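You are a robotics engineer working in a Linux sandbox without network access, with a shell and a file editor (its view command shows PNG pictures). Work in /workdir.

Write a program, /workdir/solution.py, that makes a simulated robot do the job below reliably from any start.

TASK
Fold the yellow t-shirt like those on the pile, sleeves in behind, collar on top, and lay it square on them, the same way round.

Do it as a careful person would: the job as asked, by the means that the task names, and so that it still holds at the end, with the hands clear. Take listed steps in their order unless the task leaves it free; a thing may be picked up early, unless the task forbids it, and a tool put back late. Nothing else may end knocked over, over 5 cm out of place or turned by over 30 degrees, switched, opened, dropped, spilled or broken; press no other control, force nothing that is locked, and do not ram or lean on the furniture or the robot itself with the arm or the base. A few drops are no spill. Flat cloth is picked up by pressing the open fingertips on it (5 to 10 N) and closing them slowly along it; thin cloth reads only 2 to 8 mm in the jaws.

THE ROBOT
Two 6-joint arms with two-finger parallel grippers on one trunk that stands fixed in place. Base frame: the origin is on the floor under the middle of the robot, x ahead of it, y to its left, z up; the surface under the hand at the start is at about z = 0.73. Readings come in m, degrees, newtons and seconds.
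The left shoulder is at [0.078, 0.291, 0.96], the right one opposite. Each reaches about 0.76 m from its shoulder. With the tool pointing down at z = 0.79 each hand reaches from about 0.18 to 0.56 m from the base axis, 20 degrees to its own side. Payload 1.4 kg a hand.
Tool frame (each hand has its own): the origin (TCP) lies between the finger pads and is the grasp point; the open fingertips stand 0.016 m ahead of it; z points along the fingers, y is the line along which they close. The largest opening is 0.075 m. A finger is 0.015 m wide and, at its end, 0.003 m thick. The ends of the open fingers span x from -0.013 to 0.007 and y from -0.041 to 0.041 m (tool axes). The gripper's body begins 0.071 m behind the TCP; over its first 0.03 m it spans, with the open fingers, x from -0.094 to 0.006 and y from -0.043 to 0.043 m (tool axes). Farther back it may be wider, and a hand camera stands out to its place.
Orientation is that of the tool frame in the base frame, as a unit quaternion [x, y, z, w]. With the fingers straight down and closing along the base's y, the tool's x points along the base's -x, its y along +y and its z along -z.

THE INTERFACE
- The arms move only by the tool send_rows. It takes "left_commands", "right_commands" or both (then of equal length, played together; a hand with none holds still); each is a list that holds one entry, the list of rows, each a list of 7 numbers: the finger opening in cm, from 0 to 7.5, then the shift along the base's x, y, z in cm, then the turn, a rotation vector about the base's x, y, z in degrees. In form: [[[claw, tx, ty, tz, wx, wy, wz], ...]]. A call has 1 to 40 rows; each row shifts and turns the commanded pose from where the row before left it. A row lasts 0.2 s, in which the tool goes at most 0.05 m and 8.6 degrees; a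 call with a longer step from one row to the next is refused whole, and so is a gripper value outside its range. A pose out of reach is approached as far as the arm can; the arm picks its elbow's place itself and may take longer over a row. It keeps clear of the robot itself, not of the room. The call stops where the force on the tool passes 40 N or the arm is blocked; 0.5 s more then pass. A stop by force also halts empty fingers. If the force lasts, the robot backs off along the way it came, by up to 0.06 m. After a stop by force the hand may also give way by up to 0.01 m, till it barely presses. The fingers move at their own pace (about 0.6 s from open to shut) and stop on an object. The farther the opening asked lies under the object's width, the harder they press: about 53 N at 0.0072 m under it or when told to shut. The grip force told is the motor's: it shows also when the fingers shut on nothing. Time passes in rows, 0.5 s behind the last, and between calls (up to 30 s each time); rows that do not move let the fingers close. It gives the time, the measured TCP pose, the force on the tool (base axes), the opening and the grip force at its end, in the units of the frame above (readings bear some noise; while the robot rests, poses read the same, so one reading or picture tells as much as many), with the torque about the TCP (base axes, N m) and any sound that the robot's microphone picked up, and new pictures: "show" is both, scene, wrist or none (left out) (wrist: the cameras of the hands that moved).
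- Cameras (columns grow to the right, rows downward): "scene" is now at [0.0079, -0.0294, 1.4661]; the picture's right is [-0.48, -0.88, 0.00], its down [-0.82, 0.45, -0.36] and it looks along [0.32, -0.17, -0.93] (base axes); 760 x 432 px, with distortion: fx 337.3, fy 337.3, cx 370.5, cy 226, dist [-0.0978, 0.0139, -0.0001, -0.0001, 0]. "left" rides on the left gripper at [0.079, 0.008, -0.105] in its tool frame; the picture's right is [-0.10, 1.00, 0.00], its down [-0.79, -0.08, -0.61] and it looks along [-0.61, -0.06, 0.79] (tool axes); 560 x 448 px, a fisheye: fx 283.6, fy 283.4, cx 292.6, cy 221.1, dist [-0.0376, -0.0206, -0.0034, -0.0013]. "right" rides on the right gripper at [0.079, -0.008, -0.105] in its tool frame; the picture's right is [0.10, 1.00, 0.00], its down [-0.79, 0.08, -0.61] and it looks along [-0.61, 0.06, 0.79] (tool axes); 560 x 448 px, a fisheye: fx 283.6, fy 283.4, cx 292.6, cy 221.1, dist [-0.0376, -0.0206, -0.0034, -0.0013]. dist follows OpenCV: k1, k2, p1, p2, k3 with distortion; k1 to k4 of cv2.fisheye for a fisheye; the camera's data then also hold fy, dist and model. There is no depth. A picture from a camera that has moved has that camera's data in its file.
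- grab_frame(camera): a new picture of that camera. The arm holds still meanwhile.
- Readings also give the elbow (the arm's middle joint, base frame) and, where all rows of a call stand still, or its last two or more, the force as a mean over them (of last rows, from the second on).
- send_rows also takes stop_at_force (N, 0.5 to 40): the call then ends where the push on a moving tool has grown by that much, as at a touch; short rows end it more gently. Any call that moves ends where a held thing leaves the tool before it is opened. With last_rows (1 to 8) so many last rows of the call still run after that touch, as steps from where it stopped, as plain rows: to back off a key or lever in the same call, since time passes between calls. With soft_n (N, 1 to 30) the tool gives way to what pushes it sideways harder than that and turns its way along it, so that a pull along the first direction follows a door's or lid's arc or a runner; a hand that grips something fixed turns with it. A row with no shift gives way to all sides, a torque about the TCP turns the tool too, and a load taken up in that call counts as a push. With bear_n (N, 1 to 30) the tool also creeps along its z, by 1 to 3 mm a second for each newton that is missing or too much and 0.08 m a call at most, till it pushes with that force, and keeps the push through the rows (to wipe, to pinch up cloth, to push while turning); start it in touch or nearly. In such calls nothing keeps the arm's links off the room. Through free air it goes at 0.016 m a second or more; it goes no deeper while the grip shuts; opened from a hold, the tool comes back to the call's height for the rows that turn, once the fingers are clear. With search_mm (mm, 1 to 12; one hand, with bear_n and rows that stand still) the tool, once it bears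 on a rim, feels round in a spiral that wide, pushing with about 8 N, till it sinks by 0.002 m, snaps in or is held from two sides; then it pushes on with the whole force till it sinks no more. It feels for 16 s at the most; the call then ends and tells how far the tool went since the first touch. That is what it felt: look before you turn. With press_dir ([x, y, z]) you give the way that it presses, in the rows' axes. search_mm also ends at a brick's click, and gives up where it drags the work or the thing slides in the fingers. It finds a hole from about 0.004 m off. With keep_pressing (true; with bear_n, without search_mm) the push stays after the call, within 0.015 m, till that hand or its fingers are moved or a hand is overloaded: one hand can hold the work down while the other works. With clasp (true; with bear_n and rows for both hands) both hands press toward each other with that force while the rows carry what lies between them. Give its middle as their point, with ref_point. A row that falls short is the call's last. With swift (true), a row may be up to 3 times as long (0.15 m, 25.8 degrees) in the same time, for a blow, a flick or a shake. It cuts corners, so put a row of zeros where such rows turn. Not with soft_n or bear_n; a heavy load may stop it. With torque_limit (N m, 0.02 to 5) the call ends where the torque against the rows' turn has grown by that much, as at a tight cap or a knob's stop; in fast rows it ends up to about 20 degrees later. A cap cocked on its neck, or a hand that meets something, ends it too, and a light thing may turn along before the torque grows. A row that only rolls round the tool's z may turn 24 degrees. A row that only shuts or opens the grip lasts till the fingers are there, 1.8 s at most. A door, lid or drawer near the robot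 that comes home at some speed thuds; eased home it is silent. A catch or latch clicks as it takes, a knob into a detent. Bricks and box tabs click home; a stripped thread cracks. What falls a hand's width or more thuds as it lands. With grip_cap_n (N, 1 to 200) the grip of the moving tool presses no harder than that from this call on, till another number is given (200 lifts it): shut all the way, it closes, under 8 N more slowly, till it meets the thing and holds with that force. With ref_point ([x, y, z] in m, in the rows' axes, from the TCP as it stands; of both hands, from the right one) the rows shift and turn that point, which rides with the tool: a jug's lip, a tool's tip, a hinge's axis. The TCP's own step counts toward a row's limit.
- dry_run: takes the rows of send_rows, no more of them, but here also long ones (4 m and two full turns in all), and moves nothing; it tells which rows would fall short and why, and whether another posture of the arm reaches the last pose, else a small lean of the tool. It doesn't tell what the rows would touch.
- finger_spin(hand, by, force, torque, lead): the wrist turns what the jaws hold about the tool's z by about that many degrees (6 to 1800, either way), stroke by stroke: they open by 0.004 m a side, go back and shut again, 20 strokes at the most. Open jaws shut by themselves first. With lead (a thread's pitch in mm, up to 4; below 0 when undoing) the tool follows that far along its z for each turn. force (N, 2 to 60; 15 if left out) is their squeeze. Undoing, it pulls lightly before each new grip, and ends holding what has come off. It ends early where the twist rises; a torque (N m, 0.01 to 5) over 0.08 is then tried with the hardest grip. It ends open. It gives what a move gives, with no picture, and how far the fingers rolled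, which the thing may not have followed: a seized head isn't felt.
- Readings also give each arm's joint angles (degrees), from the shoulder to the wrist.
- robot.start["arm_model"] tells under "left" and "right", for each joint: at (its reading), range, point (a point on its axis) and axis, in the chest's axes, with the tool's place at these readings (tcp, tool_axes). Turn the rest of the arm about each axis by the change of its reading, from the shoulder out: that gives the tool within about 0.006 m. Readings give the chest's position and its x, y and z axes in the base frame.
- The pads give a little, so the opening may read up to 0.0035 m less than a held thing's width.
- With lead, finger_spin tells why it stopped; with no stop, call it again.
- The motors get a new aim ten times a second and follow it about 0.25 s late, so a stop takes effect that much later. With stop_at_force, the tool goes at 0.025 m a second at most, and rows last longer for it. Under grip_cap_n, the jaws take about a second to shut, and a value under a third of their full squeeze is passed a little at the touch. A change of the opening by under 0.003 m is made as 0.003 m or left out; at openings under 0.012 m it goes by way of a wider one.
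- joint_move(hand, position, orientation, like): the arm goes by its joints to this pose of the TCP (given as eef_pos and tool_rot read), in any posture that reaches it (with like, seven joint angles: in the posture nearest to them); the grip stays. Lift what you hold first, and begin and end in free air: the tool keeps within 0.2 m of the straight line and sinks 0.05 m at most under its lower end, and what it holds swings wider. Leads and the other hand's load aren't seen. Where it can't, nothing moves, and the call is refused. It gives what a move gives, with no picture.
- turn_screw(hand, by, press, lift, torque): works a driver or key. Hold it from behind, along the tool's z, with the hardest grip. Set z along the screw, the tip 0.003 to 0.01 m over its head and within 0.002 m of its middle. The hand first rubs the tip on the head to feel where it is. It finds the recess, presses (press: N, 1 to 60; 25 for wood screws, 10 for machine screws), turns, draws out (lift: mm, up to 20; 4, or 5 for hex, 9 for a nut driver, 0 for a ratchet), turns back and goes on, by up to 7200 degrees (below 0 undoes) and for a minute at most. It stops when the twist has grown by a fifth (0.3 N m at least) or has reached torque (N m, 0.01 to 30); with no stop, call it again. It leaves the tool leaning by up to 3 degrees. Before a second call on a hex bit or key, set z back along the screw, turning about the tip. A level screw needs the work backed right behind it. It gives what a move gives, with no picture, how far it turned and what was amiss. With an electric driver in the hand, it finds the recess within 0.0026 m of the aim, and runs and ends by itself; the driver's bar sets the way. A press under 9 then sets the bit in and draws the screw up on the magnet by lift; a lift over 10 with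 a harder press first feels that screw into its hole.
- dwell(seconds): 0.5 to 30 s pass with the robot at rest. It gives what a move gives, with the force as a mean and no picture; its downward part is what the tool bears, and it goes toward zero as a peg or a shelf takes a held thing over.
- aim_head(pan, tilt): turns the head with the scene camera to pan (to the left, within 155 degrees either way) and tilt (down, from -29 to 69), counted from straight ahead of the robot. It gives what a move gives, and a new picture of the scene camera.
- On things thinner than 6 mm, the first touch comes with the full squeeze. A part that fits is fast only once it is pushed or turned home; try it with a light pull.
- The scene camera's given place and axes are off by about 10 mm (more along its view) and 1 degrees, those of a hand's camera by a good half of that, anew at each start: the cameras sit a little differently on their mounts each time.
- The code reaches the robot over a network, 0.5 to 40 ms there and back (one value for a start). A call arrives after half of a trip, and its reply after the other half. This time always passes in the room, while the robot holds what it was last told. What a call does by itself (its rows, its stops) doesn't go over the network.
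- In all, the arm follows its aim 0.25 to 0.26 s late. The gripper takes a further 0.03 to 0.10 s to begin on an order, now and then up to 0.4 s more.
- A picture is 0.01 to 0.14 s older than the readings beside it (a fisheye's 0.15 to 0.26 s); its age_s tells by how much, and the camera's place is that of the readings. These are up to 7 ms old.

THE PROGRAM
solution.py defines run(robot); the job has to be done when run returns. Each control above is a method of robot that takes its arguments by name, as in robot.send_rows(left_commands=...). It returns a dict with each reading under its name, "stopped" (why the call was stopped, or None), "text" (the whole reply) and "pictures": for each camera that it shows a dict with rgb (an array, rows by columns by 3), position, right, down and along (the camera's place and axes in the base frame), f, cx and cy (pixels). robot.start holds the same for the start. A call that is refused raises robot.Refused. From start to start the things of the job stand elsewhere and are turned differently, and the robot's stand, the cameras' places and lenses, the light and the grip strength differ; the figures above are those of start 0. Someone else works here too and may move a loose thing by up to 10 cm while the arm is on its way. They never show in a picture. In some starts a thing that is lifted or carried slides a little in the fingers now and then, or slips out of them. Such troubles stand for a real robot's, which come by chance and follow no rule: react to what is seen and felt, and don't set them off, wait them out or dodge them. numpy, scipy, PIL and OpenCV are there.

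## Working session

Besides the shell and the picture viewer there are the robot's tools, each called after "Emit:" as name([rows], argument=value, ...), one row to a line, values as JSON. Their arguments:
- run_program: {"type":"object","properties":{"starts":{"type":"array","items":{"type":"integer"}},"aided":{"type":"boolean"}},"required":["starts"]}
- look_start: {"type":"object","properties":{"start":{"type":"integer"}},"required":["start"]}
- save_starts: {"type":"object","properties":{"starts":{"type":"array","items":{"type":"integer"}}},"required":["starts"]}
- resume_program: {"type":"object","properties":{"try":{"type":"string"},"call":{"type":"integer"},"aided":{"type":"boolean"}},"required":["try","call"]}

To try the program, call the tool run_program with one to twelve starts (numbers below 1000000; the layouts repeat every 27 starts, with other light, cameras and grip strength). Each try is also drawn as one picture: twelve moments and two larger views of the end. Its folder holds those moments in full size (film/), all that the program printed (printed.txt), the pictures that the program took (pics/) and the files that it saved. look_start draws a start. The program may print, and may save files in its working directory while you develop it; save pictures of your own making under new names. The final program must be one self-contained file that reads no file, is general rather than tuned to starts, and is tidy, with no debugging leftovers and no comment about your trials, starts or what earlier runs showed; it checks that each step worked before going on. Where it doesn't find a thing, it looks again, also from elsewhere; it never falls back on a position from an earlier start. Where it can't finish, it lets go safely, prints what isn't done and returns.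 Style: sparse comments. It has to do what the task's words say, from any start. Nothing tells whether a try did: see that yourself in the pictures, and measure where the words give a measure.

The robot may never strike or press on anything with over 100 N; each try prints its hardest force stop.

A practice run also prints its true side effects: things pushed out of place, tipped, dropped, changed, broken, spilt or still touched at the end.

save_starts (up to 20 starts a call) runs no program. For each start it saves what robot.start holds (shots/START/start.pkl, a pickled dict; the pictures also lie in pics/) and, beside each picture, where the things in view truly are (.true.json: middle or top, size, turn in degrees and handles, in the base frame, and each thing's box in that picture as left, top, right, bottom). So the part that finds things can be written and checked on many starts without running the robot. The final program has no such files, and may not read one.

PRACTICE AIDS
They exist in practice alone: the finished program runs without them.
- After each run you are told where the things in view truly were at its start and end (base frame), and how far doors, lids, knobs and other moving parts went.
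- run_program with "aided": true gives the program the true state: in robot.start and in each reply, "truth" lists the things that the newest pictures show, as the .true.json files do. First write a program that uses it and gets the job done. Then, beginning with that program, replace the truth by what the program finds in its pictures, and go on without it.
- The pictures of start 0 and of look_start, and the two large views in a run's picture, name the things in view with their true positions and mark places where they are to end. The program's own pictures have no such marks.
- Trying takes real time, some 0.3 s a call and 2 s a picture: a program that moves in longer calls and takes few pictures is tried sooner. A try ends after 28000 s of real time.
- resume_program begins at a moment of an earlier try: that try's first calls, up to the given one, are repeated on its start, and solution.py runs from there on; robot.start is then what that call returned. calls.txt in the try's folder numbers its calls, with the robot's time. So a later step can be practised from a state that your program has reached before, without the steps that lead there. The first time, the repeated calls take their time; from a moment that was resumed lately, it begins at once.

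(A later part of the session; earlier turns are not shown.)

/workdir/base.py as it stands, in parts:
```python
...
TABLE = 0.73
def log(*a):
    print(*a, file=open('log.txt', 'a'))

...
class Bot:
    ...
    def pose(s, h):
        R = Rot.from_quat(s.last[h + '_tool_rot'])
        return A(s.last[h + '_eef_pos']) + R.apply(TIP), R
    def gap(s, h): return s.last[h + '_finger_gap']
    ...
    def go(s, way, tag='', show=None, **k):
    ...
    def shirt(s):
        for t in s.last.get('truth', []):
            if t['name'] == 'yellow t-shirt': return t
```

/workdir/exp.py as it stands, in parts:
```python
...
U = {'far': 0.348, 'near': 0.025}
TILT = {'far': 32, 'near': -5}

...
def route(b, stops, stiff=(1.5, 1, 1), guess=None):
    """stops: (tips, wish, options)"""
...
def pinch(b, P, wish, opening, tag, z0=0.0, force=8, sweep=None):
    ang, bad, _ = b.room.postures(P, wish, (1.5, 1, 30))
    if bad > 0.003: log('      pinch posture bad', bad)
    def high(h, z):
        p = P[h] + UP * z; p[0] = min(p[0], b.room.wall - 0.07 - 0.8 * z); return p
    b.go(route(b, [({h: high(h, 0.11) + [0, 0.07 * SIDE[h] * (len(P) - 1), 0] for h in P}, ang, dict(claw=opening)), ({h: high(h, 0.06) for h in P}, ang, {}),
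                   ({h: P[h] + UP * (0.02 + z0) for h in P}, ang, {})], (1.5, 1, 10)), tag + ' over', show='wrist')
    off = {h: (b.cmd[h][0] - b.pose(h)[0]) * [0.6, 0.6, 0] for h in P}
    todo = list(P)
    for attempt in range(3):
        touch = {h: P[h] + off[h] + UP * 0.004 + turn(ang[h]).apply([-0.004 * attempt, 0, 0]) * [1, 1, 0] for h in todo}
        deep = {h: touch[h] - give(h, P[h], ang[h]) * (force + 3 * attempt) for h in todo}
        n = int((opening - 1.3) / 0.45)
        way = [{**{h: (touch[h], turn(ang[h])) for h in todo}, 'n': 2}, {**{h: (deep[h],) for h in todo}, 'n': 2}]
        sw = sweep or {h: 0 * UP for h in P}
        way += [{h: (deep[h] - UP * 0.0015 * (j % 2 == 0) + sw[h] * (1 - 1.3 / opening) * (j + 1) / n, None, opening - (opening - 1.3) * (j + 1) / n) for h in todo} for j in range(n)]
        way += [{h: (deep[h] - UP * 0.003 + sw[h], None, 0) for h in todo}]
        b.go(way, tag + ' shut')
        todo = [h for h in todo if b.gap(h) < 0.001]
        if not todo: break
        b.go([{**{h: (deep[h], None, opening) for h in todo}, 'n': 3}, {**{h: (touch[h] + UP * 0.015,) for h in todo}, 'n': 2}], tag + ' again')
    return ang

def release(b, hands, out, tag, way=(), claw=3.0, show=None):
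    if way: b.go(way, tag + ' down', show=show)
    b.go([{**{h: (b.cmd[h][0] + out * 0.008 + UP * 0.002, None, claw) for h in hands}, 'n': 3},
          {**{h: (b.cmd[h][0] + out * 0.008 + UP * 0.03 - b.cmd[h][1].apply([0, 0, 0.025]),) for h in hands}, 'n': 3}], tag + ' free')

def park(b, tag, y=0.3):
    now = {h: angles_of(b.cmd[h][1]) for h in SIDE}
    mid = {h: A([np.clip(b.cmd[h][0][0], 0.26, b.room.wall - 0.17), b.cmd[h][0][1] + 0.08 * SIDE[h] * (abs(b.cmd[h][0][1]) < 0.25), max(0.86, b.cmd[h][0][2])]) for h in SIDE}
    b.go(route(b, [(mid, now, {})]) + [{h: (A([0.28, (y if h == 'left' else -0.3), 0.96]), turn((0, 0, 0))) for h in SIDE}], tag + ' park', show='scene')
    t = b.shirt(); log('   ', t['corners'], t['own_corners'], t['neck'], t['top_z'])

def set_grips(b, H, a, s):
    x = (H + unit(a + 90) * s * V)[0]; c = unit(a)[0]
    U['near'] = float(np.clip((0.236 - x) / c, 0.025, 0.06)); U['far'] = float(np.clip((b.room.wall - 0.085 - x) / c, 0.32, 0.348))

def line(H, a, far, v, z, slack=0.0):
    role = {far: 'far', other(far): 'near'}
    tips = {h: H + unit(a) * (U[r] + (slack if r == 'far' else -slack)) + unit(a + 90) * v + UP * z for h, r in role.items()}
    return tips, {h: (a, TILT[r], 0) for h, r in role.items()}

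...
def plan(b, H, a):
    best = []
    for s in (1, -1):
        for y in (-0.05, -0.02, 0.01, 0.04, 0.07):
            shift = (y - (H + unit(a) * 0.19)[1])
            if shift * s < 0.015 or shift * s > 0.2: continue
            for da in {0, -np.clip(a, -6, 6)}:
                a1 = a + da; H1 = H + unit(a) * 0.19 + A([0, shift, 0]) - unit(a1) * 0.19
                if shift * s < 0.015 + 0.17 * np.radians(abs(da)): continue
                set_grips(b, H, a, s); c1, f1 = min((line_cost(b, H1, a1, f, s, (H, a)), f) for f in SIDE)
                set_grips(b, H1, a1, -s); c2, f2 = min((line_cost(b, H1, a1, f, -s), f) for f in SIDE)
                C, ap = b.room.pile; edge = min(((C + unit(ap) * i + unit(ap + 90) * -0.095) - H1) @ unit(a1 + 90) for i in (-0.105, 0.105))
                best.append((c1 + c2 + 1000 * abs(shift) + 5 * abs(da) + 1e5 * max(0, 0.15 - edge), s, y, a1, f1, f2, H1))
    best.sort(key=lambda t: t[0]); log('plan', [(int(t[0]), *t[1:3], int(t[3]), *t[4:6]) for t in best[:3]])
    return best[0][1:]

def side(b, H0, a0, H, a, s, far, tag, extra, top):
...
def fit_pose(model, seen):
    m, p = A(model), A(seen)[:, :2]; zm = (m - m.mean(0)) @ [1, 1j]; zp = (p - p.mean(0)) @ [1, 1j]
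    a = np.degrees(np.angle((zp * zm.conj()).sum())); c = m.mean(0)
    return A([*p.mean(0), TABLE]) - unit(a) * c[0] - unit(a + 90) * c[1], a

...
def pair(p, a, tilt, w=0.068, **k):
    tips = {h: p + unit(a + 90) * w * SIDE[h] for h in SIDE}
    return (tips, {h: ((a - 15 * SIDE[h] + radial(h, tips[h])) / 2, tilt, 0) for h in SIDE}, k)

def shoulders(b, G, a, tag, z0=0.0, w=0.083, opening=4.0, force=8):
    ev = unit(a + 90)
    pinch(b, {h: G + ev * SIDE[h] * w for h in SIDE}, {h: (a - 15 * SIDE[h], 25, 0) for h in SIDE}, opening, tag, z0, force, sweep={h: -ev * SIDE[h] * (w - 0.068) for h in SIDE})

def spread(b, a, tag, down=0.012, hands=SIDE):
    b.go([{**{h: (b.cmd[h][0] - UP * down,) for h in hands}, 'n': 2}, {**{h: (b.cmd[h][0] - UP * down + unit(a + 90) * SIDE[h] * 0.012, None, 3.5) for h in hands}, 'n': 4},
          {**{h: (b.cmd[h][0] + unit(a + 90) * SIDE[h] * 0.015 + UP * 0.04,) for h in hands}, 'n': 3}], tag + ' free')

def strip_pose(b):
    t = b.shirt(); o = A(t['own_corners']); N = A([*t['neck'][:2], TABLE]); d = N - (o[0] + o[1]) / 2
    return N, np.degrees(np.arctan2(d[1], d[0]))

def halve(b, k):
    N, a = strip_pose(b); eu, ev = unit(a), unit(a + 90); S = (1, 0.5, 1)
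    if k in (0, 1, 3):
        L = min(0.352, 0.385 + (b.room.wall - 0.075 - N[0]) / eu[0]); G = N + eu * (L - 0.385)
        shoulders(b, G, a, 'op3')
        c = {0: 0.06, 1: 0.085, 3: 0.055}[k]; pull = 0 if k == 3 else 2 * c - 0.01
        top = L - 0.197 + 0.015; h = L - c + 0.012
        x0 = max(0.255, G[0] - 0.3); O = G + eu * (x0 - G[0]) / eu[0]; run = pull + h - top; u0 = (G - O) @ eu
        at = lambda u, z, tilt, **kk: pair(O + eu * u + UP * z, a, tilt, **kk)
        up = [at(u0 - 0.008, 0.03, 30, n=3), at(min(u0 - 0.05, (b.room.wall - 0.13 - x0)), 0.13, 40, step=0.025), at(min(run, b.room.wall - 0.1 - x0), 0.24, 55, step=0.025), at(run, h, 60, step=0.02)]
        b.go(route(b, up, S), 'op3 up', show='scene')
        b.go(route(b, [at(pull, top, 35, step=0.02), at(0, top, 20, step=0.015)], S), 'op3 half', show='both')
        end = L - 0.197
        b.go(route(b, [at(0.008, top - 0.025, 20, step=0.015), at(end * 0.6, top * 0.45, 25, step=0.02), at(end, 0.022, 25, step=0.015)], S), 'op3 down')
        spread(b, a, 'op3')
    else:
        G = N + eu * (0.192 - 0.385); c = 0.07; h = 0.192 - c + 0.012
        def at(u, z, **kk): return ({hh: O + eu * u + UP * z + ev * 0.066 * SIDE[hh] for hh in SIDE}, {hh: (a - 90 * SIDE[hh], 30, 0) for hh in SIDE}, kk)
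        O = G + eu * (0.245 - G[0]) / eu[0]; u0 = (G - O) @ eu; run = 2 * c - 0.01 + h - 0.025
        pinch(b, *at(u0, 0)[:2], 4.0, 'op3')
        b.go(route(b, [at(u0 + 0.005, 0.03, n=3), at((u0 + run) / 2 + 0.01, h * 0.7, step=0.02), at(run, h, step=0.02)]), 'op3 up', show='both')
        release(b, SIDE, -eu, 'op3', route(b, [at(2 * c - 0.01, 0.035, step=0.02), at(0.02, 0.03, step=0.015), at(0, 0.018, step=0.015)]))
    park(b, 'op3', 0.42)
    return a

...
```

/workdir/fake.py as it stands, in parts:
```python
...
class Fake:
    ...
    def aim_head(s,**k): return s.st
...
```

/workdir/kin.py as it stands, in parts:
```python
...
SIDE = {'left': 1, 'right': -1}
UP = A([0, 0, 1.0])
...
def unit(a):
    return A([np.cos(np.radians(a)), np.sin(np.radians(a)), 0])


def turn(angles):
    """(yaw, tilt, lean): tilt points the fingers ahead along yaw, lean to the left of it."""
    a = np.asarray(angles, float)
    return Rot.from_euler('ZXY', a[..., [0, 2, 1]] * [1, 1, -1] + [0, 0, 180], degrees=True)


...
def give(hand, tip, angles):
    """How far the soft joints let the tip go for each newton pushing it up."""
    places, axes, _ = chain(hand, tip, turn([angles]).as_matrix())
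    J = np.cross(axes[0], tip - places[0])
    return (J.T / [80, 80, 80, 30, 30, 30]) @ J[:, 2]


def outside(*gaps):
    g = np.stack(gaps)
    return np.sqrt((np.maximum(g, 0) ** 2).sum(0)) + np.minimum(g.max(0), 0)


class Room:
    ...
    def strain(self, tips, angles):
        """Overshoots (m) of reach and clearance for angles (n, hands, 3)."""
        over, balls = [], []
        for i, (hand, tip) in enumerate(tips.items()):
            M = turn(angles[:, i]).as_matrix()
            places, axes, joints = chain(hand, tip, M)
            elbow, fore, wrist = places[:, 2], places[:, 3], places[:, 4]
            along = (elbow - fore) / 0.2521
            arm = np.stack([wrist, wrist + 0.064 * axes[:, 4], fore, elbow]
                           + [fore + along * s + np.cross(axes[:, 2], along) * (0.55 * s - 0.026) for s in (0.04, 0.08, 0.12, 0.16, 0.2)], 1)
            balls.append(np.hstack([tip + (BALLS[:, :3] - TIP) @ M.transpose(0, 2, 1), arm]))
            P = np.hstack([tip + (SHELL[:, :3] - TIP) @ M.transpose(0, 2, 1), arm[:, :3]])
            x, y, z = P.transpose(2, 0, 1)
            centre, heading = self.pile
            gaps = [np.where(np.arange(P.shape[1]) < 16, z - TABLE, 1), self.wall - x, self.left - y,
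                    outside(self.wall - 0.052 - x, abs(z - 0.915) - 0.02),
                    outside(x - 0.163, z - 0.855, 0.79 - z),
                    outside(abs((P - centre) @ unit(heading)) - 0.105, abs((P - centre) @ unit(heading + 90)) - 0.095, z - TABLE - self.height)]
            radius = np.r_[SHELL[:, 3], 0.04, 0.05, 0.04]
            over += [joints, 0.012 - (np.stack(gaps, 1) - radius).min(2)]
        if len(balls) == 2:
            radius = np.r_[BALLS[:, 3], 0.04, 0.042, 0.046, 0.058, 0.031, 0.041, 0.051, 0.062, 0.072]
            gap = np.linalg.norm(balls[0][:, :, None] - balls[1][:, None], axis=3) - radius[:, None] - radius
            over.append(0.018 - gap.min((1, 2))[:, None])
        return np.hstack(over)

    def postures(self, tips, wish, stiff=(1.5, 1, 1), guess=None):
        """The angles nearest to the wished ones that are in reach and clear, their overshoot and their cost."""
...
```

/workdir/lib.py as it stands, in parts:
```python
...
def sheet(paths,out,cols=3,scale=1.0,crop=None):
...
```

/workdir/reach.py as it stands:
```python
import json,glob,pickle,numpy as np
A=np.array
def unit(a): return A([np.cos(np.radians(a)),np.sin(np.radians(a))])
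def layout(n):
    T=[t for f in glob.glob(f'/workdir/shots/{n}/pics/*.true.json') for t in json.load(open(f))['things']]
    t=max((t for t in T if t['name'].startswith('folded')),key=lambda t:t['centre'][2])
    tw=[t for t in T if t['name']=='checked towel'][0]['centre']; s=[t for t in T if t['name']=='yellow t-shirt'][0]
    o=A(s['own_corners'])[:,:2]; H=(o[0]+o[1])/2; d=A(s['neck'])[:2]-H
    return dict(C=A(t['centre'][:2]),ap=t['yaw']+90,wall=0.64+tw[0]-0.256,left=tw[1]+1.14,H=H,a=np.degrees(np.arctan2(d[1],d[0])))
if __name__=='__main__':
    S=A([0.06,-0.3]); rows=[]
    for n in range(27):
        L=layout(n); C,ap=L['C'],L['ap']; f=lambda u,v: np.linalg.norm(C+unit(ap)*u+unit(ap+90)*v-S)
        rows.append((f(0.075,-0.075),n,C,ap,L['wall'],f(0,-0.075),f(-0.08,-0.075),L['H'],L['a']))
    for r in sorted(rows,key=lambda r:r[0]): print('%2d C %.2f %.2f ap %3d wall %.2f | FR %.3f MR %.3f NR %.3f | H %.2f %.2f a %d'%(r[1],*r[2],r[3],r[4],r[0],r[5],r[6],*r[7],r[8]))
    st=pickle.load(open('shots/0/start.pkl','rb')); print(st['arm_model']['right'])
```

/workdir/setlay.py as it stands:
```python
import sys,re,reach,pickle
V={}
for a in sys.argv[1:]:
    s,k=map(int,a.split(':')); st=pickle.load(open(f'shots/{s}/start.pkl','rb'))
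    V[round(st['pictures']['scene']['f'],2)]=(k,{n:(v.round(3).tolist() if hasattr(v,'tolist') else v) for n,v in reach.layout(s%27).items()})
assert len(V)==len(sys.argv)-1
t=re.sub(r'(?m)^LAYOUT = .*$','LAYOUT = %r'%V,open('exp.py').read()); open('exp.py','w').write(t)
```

Emit:
resume_program(try="010_start2", call=13, aided=true)

```text
start 2: the program ran to its end; ended at 84 s after 15 calls; force stops 0; side effects: none; picture: runs/014_start2/film.png
truly, at the start (base frame, m): yellow t-shirt middle [0.426, 0.018, 0.732], its own corners (two of the hem, then the upper outer ends) [[0.195, 0.125, 0.732], [0.255, -0.17, 0.732], [0.57, -0.188, 0.733], [0.479, 0.263, 0.733]], the middle of its top edge [0.602, 0.053, 0.732], 100% lying open; checked towel middle [0.306, -0.391, 0.752], its own corners [[0.275, -0.285, 0.731], [0.234, -0.354, 0.731], [0.371, -0.509, 0.731], [0.386, -0.335, 0.737]], 22% lying open; folded yellow t-shirt middle [0.348, 0.448, 0.76], turned -83.0 degrees; folded yellow t-shirt middle [0.342, 0.455, 0.74], turned -86.0 degrees
truly, at the end (base frame, m): yellow t-shirt middle [0.265, 0.191, 0.746], its own corners (two of the hem, then the upper outer ends) [[0.261, 0.158, 0.731], [0.194, -0.004, 0.732], [0.318, 0.129, 0.736], [0.262, 0.348, 0.731]], the middle of its top edge [0.306, 0.274, 0.738], 36% lying open; folded yellow t-shirt middle [0.348, 0.448, 0.76], turned -83.0 degrees; folded yellow t-shirt middle [0.342, 0.455, 0.74], turned -86.0 degrees; checked towel middle [0.306, -0.391, 0.752], its own corners [[0.275, -0.285, 0.731], [0.234, -0.354, 0.731], [0.371, -0.509, 0.731], [0.386, -0.335, 0.737]], 22% lying open
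truly, parts that move: door lever turns from 0 (shut) to 40 (open) degrees: -0 at the start, -0 to -0 on the way, -0 at the end
```

```bash
cd /workdir; grep -h 'shut\|!\|op4 up\|op4 down\|again' runs/013_start14/log.txt runs/014_start2/log.txt | cut -c1-170; python3 -c "
from lib import *
import glob
L=[]
for r in ('013_start14','014_start2'):
    g=lambda s: glob.glob('runs/'+r+'/p*'+s+'.png')[0]
    L+=[g('op3_up_scene'),g('op3_park_scene'),g('op4_up_scene'),g('away_scene')]
sheet(L,'v/a.png',4,1.05,crop=(120,0,500,300))"
```

```text
op3 shut   r30 t50.1 | l 0.518 0.050 0.739 (-14 31 -1) e[28 -9 41] Fz 11 g 4.0/21 | r 0.517 -0.092 0.736 (16 30 0) e[21  8 36] Fz 9 g 3.6/11
op4 shut   r328 t75.9 | l 0.400 0.042 0.738 (-13 32 -2) e[ 30 -17  36] Fz 12 g 5.0/54 | r 0.404 -0.093 0.736 (16 32 1) e[29 15 32] Fz 13 g 4.3/54
op4 up     r394 t79.0 | l 0.317 0.046 0.955 (-28 40 0) e[ 0  3 -5] Fz -1 g 5.0/54 | r 0.313 -0.095 0.957 (27 38 1) e[-6 -1 -3] Fz -2 g 4.0/54
op4 down   r596 t87.3 | l 0.453 0.431 0.803 (-10 39 0) e[-4  0  4] Fz 0 g 5.0/54 | r 0.392 0.306 0.807 (29 61 2) e[-7 -2  8] Fz 2 g 4.3/53
op3 shut   r34 t48.3 | l 0.393 0.109 0.736 (-75 34 2) e[ 18 -15  23] Fz 12 g 4.4/8 | r 0.426 -0.017 0.735 (105 32 -3) e[20 11 30] Fz 9 g 1.6/3
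op4 shut   r113 t69.0 | l 0.363 0.180 0.733 (0 29 -2) e[ 23 -11  21] Fz 16 g 1.8/51 | r 0.406 0.052 0.742 (30 33 2) e[31 25 51] Fz 15 g 4.8/10
op4 up     r131 t72.1 | l 0.285 0.157 0.955 (-15 38 0) e[-3 -2 -5] Fz -0 g 1.8/51 | r 0.330 0.030 0.963 (40 40 0) e[5 1 3] Fz 1 g 4.5/8
op4 down   r145 t74.6 | l 0.270 0.264 0.962 (-4 41 0) e[-101 -218  163] Fz 0 g 1.8/50 | r 0.297 0.135 0.960 (43 46 0) e[ -91 -211  161] Fz -0 g 4.5/8
    ! left hand out of reach, approached as far as the arm can: row 5 (row 5: the arm would meet the robot's body; short by 0.009 m and 1.0 degrees)
    ! left hand out of reach, approached as far as the arm can: row 1 (row 1: the arm would meet the robot's body; short by 0.008 m and 0.0 degrees)
    ! left hand out of reach, approached as far as the arm can: row 1 (row 1: the arm would meet the robot's body; short by 0.006 m and 0.0 degrees)
```

View /workdir/v/a.png

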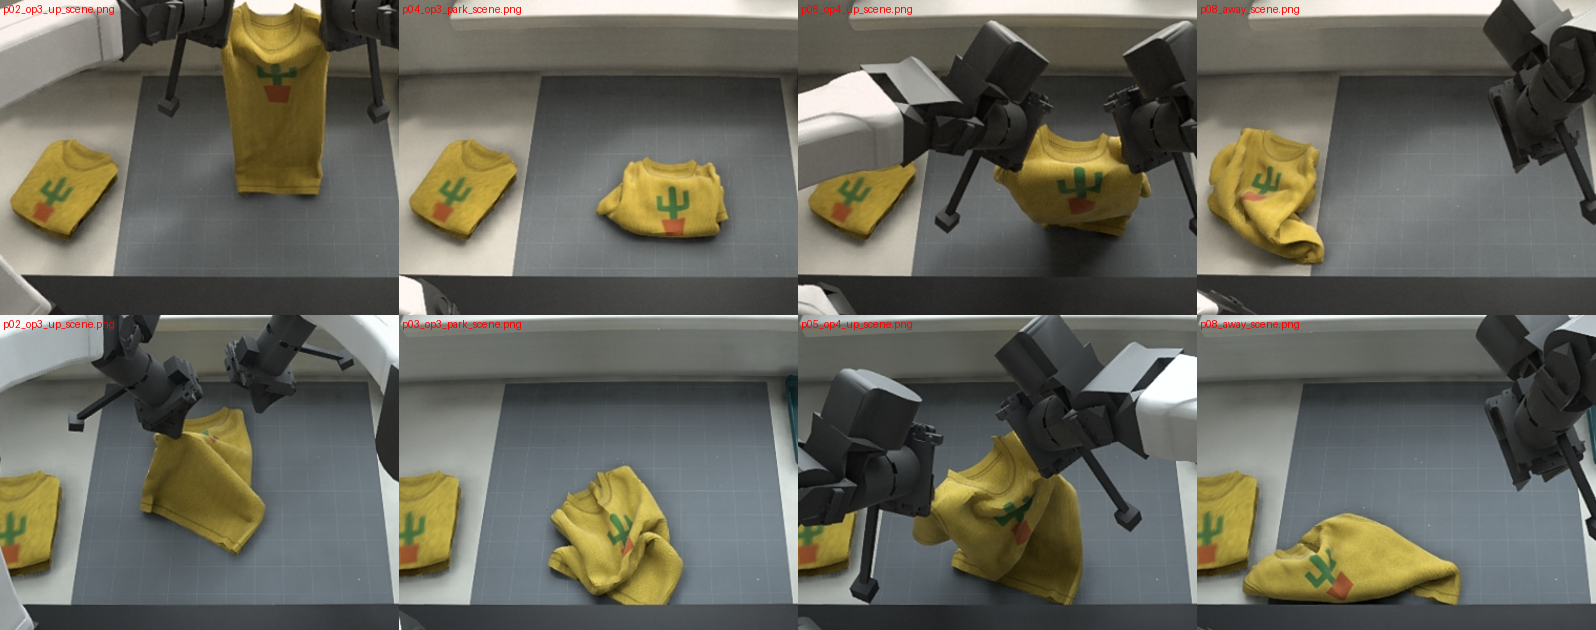

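```bash
cd /workdir; cat > scan.py <<'E'
import reach,sys
exec(open('base.py').read()); exec(open('kin.py').read())
def other(h): return 'left' if h == 'right' else 'right'
for n in (10,19,8,3,16,7,20,5,9,24,15):
    L=reach.layout(n); room=Room(L['wall'],L['left'],(A([*L['C'],TABLE]),L['ap'])); H=A([*L['H'],TABLE]); a=L['a']; msg='%2d H %.2f %.2f'%(n,*H[:2])
    for s in (1,-1):
        x=(H+unit(a+90)*s*0.092)[0]; un=np.clip(0.236-x,0.025,0.06); uf=np.clip(room.wall-0.085-x,0.32,0.348)
        for dy in (0,90,180):
            best=[]
            for far in SIDE:
                near=other(far); c=[]
                for v,z,st in ((0.092,0,(1.5,1,30)),(-0.04,0.145,(1.5,.5,.5))):
                    tips={far:H+unit(a)*uf+unit(a+90)*s*v+UP*z,near:H+unit(a)*un+unit(a+90)*s*v+UP*z}
                    w={far:(a,32,0),near:(a-dy*SIDE[near],{0:-5,90:20,180:5}[dy],0)}
                    g,bad,cost=room.postures(tips,w,st); c.append((cost,bad,g))
                best.append((c[0][0]+c[1][0],far,max(c[0][1],c[1][1]),c[0][2][near][0]-a,c[0][2][far][0]-a))
            b=min(best); msg+=' | %4d %s %2d %4d %3d'%(b[0],b[1][0],b[2]*1000,b[3],b[4])
    print(msg)
E
python3 scan.py
```

```text
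10 H 0.21 -0.02 |  172 r  0    1   9 |   28 l  0   90   0 |  312 l  0  172   0 |  347 r  0   14   5 |   16 r  0  -90   0 |  288 r  0 -172   0
19 H 0.20 0.00 |  297 l  0  -12  -4 |   12 l  0   90   0 |  342 l  0  170   0 |  180 l  0   -2  -8 |   24 r  0  -90   0 |  260 r  0 -174   0
 8 H 0.22 0.02 |  497 l  1  -12  -4 |   22 l  0   90   0 |  213 l  0  173   0 |   64 l  0   -1  -5 |   29 r  0  -90   0 |  183 r  0 -174   0
 3 H 0.20 -0.07 |  167 r  0    7   4 |    1 r  0  -90   0 |  595 l  0  164   0 |  473 r  0   17   4 |   10 r  0  -90   0 |  174 r  0 -178   0
16 H 0.26 -0.02 |  122 l  0    0   0 |   66 l  0   90   0 |  113 l  0  178   0 |   61 r  0    0   0 |   35 r  0  -90   0 |  169 r  0 -175   0
 7 H 0.29 -0.10 |  165 l  0    0   0 |  162 l  0   90   0 |  394 r  1 -175  11 | 2260 r  0   42   0 |   54 r  0  -89   0 |  214 r  0 -184   2
20 H 0.20 -0.03 |   92 r  0    3   2 |   12 r  0  -90   0 |  306 l  0  173   0 |  332 r  0   13   5 |    4 r  0  -90   0 |  311 r  0 -170   0
 5 H 0.18 -0.13 |  131 r  0    0   0 |    0 r  0  -90   0 | 1260 r  1 -169 -26 | 1605 r  0   36   0 |    0 r  0  -90   0 | 1965 r  0 -144   0
 9 H 0.25 -0.13 |  103 r  0    4   4 |   39 r  0  -90   0 |  127 r  0 -180   0 | 2119 r  0   39   0 |   31 r  0  -89   0 | 2560 r  0 -140   0
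24 H 0.22 0.09 |  415 l  0  -18   0 |    7 l  0   90   0 |  109 l  0  187   0 |  111 r  0    0   0 |    8 l  0   90   0 |  388 l  0  170   0
15 H 0.26 0.09 | 1958 l  1   38   0 |    8 l  0   90   0 |   44 l  0  180   0 |   55 l  0   -1  -1 |   84 l  1   90   0 |   96 l  0  173   0
```

```bash
cd /workdir; python3 - <<'E'
t=open('kin.py').read()
t=t.replace("""                    outside(x - 0.163, z - 0.855, 0.79 - z),
""","""                    np.minimum(outside(x - 0.163, z - 0.855, 0.79 - z), outside(np.hypot(x - 0.06, abs(y) - 0.3) - 0.068, z - 1.0)),
""")
open('kin.py','w').write(t)
t=open('exp.py').read()
t=t.replace("TILT = {'far': 32, 'near': -5}","TILT = {'far': 32, 'near': 20}")
t=t.replace("return tips, {h: (a, TILT[r], 0) for h, r in role.items()}","return tips, {h: (a - 90 * SIDE[h] * (r == 'near'), TILT[r], 0) for h, r in role.items()}")
t=t.replace("np.clip((0.236 - x) / c, 0.025, 0.06)","np.clip((0.232 - x) / c, 0.03, 0.06)")
t=t.replace("if b.gap(h) < 0.001]","if b.gap(h) < 0.0022]")
t=t.replace("for y in (-0.05, -0.02, 0.01, 0.04, 0.07):","for y in (-0.08, -0.05, -0.02, 0.01, 0.04, 0.07):")
t=t[:t.index('def halve')]
t+='''
def gather(b, G, a, half, lean, tag, depth=0.028, force=7, tilt=15):
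    ev = unit(a + 90); out = {h: ev * SIDE[h] for h in SIDE}; g0 = 4.0 if lean > 30 else 4.5
    ang = b.room.postures({h: G + out[h] * (half - depth) + UP * 0.004 for h in SIDE}, {h: (a, tilt, -SIDE[h] * lean) for h in SIDE}, (3, 1, 3))[0]
    Y = {h: turn(ang[h]).apply([0, -SIDE[h], 0]) for h in SIDE}
    def tip(h, v, g): return G + out[h] * v + Y[h] * (g / 200 + 0.004)
    b.go(route(b, [({h: tip(h, half + 0.06, g0) + UP * 0.1 for h in SIDE}, ang, dict(claw=g0))], (3, 1, 3)) + [{h: (tip(h, half + 0.014, g0) + UP * 0.03, turn(ang[h])) for h in SIDE}], tag + ' over', show='wrist')
    off = {h: (b.cmd[h][0] - b.pose(h)[0]) * [0.6, 0.6, 0] + UP * 0.004 for h in SIDE}
    press = {h: off[h] - give(h, G + out[h] * half, ang[h]) * force for h in SIDE}
    way = [{**{h: (tip(h, half + 0.014, g0) + off[h],) for h in SIDE}, 'n': 2}, {**{h: (tip(h, half + 0.014, g0) + press[h],) for h in SIDE}, 'n': 2}]
    n = 7
    if lean > 30:
        way += [{**{h: (tip(h, half - depth - 0.005, g0) + press[h],) for h in SIDE}, 'n': 5}]; n = 4
    for j in range(1, n + 1):
        g = g0 - (g0 - 1.3) * j / n; v = half - depth - 0.005 if lean > 30 else half + 0.014 - (depth + 0.014) * (g0 - g) / g0
        way.append({h: (tip(h, v, g) + press[h] - UP * 0.0015 * (j % 2), None, g) for h in SIDE})
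    way.append({h: (tip(h, half - depth, 0.5) + press[h] - UP * 0.002, None, 0) for h in SIDE})
    b.go(way, tag + ' shut', show='wrist')
    return {h: ang[h] - [a, 0, 0] for h in SIDE}, half - depth - 0.004

def halve(b, k):
    N, a = strip_pose(b); eu, ev = unit(a), unit(a + 90); S = (1, 0.5, 1)
    if k == 4:
        L = min(0.352, 0.385 + (b.room.wall - 0.075 - N[0]) / eu[0]); G = N + eu * (L - 0.385)
        shoulders(b, G, a, 'op3')
        c = 0.05; top = L - 0.205 + 0.015; h = L - c + 0.012
        O = G + eu * (0.29 - G[0]) / eu[0]; run = h - top; u0 = (G - O) @ eu
        at = lambda u, z, tilt, **kk: pair(O + eu * u + UP * z, a, tilt, **kk)
        up = [at(u0 - 0.008, 0.03, 30, n=3), at(min(u0 - 0.05, (b.room.wall - 0.13 - O[0])), 0.13, 40, step=0.025), at(run + 0.03, 0.24, 55, step=0.025), at(run, h, 60, step=0.02)]
        b.go(route(b, up, S), 'op3 up', show='scene')
        end = L - 0.205
        b.go(route(b, [at(0, top, 20, step=0.02), at(0.008, top - 0.025, 20, step=0.015), at(end * 0.6, top * 0.5, 25, step=0.02), at(end, 0.028, 25, step=0.015)], S), 'op3 down')
        spread(b, a, 'op3')
    else:
        ug = 0.18 if k < 2 else 0.192; G = N + eu * (ug - 0.385); h = [0.165, 0.14, 0.215, 0.215][k]; pull = [0.03, 0.08, 0, 0][k]; w = 0.068
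        O = G + eu * ([0.26, 0.25, 0.29, 0.29][k] - G[0]) / eu[0]; u0 = (G - O) @ eu; run = pull + min(h, 0.2) - 0.015
        rel = {hh: A([-90 * SIDE[hh], 30, 0]) for hh in SIDE}
        def at(u, z, **kk): return ({hh: O + eu * u + UP * z + ev * w * SIDE[hh] for hh in SIDE}, {hh: rel[hh] + [a, 0, 0] for hh in SIDE}, kk)
        if k < 2: pinch(b, *at(u0, 0)[:2], 4.0, 'op3')
        else: rel, w = gather(b, G, a, 0.092, 15 if k == 2 else 52, 'op3', 0.028 if k == 2 else 0.035)
        b.go(route(b, [at(u0 + 0.005, 0.03, n=3), at((u0 + run) / 2 + 0.01, h * 0.7, step=0.02), at(run, h, step=0.02)]), 'op3 up', show='both')
        way = [at(run - 0.02, h - 0.012, step=0.02), at(pull + 0.03, 0.045, step=0.02), at(0, 0.018, step=0.015)]
        if k < 2: release(b, SIDE, -eu, 'op3', route(b, way))
        else: b.go(route(b, way), 'op3 down'); withdraw(b, a, 'op3')
    park(b, 'op3', 0.42)
    return a

def withdraw(b, a, tag, hands=SIDE):
    out = {h: unit(a + 90) * SIDE[h] for h in hands}
    b.go([{**{h: (b.cmd[h][0] + out[h] * 0.012 - UP * 0.004, None, 3.0) for h in hands}, 'n': 3}, {**{h: (b.cmd[h][0] + out[h] * 0.05 + UP * 0.005,) for h in hands}, 'n': 3},
          {**{h: (b.cmd[h][0] + out[h] * 0.055 + UP * 0.05,) for h in hands}, 'n': 2}], tag + ' free')

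def stack(b, a, lean):
    t = b.shirt(); N = A([*t['neck'][:2], TABLE]); eu = unit(a); G = N - eu * 0.045
    G += unit(a + 90) * ((A(t['centre']) - G) @ unit(a + 90)) * 0.5
    rel, w = gather(b, G, a, 0.097, lean, 'op4', 0.03)
    C, ap = b.room.pile; e2 = unit(ap); S = (1, 0.5, 0.5); L = 0.145
    def two(p, aa, **k): return ({h: p + unit(aa + 90) * w * SIDE[h] for h in SIDE}, {h: rel[h] + [aa, 10, 0] for h in SIDE}, k)
    d = (C + e2 * 0.048 - unit(ap + 90) * w - A([0.06, -0.3, 0])) * [1, 1, 0]; short = d * max(0, 1 - 0.73 / np.linalg.norm(d)); log('short', short)
    def on(u, z, **k): return two(C - short + e2 * u + UP * (0.041 + z), ap, **k)
    top = G - eu * 0.06 + UP * (L + 0.08); there = C - short - e2 * 0.09 + UP * (L + 0.08)
    b.go(route(b, [two(G + UP * 0.04 - eu * 0.008, a, n=3), two(G - eu * 0.05 + UP * 0.14, a, step=0.025), two(top, a, step=0.025)], S), 'op4 up', show='both')
    b.go(route(b, [two(top + (there - top) * f, a + (ap - a) * f, step=0.025) for f in (0.33, 0.66, 1)] + [on(-0.09, L + 0.03, n=2), on(-0.088, L, step=0.015), on(-0.04, L - 0.035, step=0.02), on(0.02, 0.07, step=0.02), on(0.048, 0.022, step=0.015)], S), 'op4 down', show='both')
    if short.any():
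        withdraw(b, ap, 'op4', ['right'])
        b.go([{'right': (b.cmd['right'][0] + A([-0.05, -0.2, 0.08]),)}], 'op4 short', show='scene')
        b.go([{'left': (b.cmd['left'][0] + short,), 'step': 0.012}], 'op4 drag')
        withdraw(b, ap, 'op4', ['left'])
    else: withdraw(b, ap, 'op4')
    b.go([{h: (b.cmd[h][0] + UP * 0.06 + A([-0.03, 0, 0]),) for h in SIDE}, {'left': (A([0.22, 0.56, 1.02]), turn((45, 10, 0))), 'right': (A([0.3, -0.1, 0.96]), turn((20, 20, 0)))}], 'away', show='scene')
    t = b.shirt(); log('   ', t['corners'], t['own_corners'], t['neck'], t['top_z'])

def strip(b):
    t = b.shirt(); o = t['own_corners']
    H0, a0 = fit_pose([(0, 0.1505), (0, -0.1505), (0.385, 0)], [o[0], o[1], t['neck']])
    s, y, a, f1, f2, H = plan(b, H0, a0)
    side(b, H0, a0, H, a, s, f1, 'op1', 0.0, 0.15)
    t = b.shirt(); o = t['own_corners']
    H, a = fit_pose([(0, -s * 0.1505), (0.305, -s * 0.23), (0.385, 0)], [o[(1 + s) // 2], o[2 if s > 0 else 3], t['neck']])
    side(b, H, a, H, a, -s, f2, 'op2', 0.0, 0.145)

LAYOUT = None
def run(robot):
    b = Bot(robot); k, L = LAYOUT[round(robot.start['pictures']['scene']['f'], 2)]
    b.room = Room(L['wall'], L['left'], (A([*L['C'], TABLE]), L['ap']))
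    if robot.start['time'] < 1: robot.aim_head(pan=0, tilt=69); strip(b)
    stack(b, halve(b, k % 10), [15, 50][k // 10])
'''
open('exp.py','w').write(t)
E
python3 setlay.py 10:0 3:10 19:0 8:1 16:11 7:2 20:12 5:3 9:13 18:3 14:4 21:14; cat base.py kin.py exp.py > solution.py; python3 fake.py 10 3 19 8 16 7 20 5 9 18 14 21 | cut -c1-420
```

```text
10 | cpu 5.3 | plan [(86, -1, -0.05, -1, 'right', 'right'), (91, -1, -0.05, 0, 'right', 'right'), (101, 1, 0.01, -1, 'left', 'right')]
3 | cpu 4.5 | plan [(40, -1, -0.08, 1, 'right', 'right'), (71, 1, -0.02, 1, 'right', 'right'), (75, 1, -0.02, 0, 'right', 'right')]
19 | cpu 5.6 | plan [(75, 1, 0.04, 2, 'left', 'left'), (80, 1, 0.04, 0, 'left', 'left'), (95, -1, -0.02, 2, 'right', 'left')]
8 | cpu 5.1 | plan [(99, -1, 0.01, 1, 'right', 'left'), (107, 1, 0.07, 1, 'left', 'left'), (118, 1, 0.07, 0, 'left', 'left')]
16 | cpu 8.8 | plan [(153, -1, -0.08, -3, 'right', 'right'), (177, 1, 0.01, -3, 'left', 'right'), (189, 1, 0.01, 0, 'left', 'right')]
7 | cpu 10.8 | plan [(229, 1, -0.02, 6, 'left', 'right'), (237, 1, -0.05, 6, 'left', 'right'), (264, 1, -0.02, 0, 'left', 'right')]
20 | cpu 6.0 | plan [(78, 1, -0.02, -4, 'right', 'right'), (80, -1, -0.08, -4, 'right', 'right'), (89, -1, -0.08, 0, 'right', 'right')]
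5 | cpu 4.2 | plan [(45, 1, -0.08, 2, 'right', 'right'), (57, 1, -0.08, 0, 'right', 'right'), (75, 1, -0.05, 2, 'right', 'right')]
9 | cpu 10.2 | plan [(144, 1, -0.08, 8, 'right', 'right'), (174, 1, -0.05, 8, 'left', 'right'), (179, 1, -0.05, 2, 'right', 'right')]
18 | cpu 11.9 | plan [(145, 1, 0.01, 1, 'left', 'right'), (176, -1, -0.08, 1, 'right', 'right'), (180, -1, -0.08, 0, 'right', 'right')]
14 | cpu 2.4 | plan [(23, -1, -0.08, 1, 'right', 'right'), (31, -1, -0.08, 0, 'right', 'right'), (37, 1, -0.02, 1, 'right', 'right')]
21 | cpu 5.6 | plan [(114, 1, -0.08, -5, 'right', 'right'), (143, 1, -0.05, -5, 'right', 'right'), (191, 1, -0.08, -11, 'right', 'right')]
```

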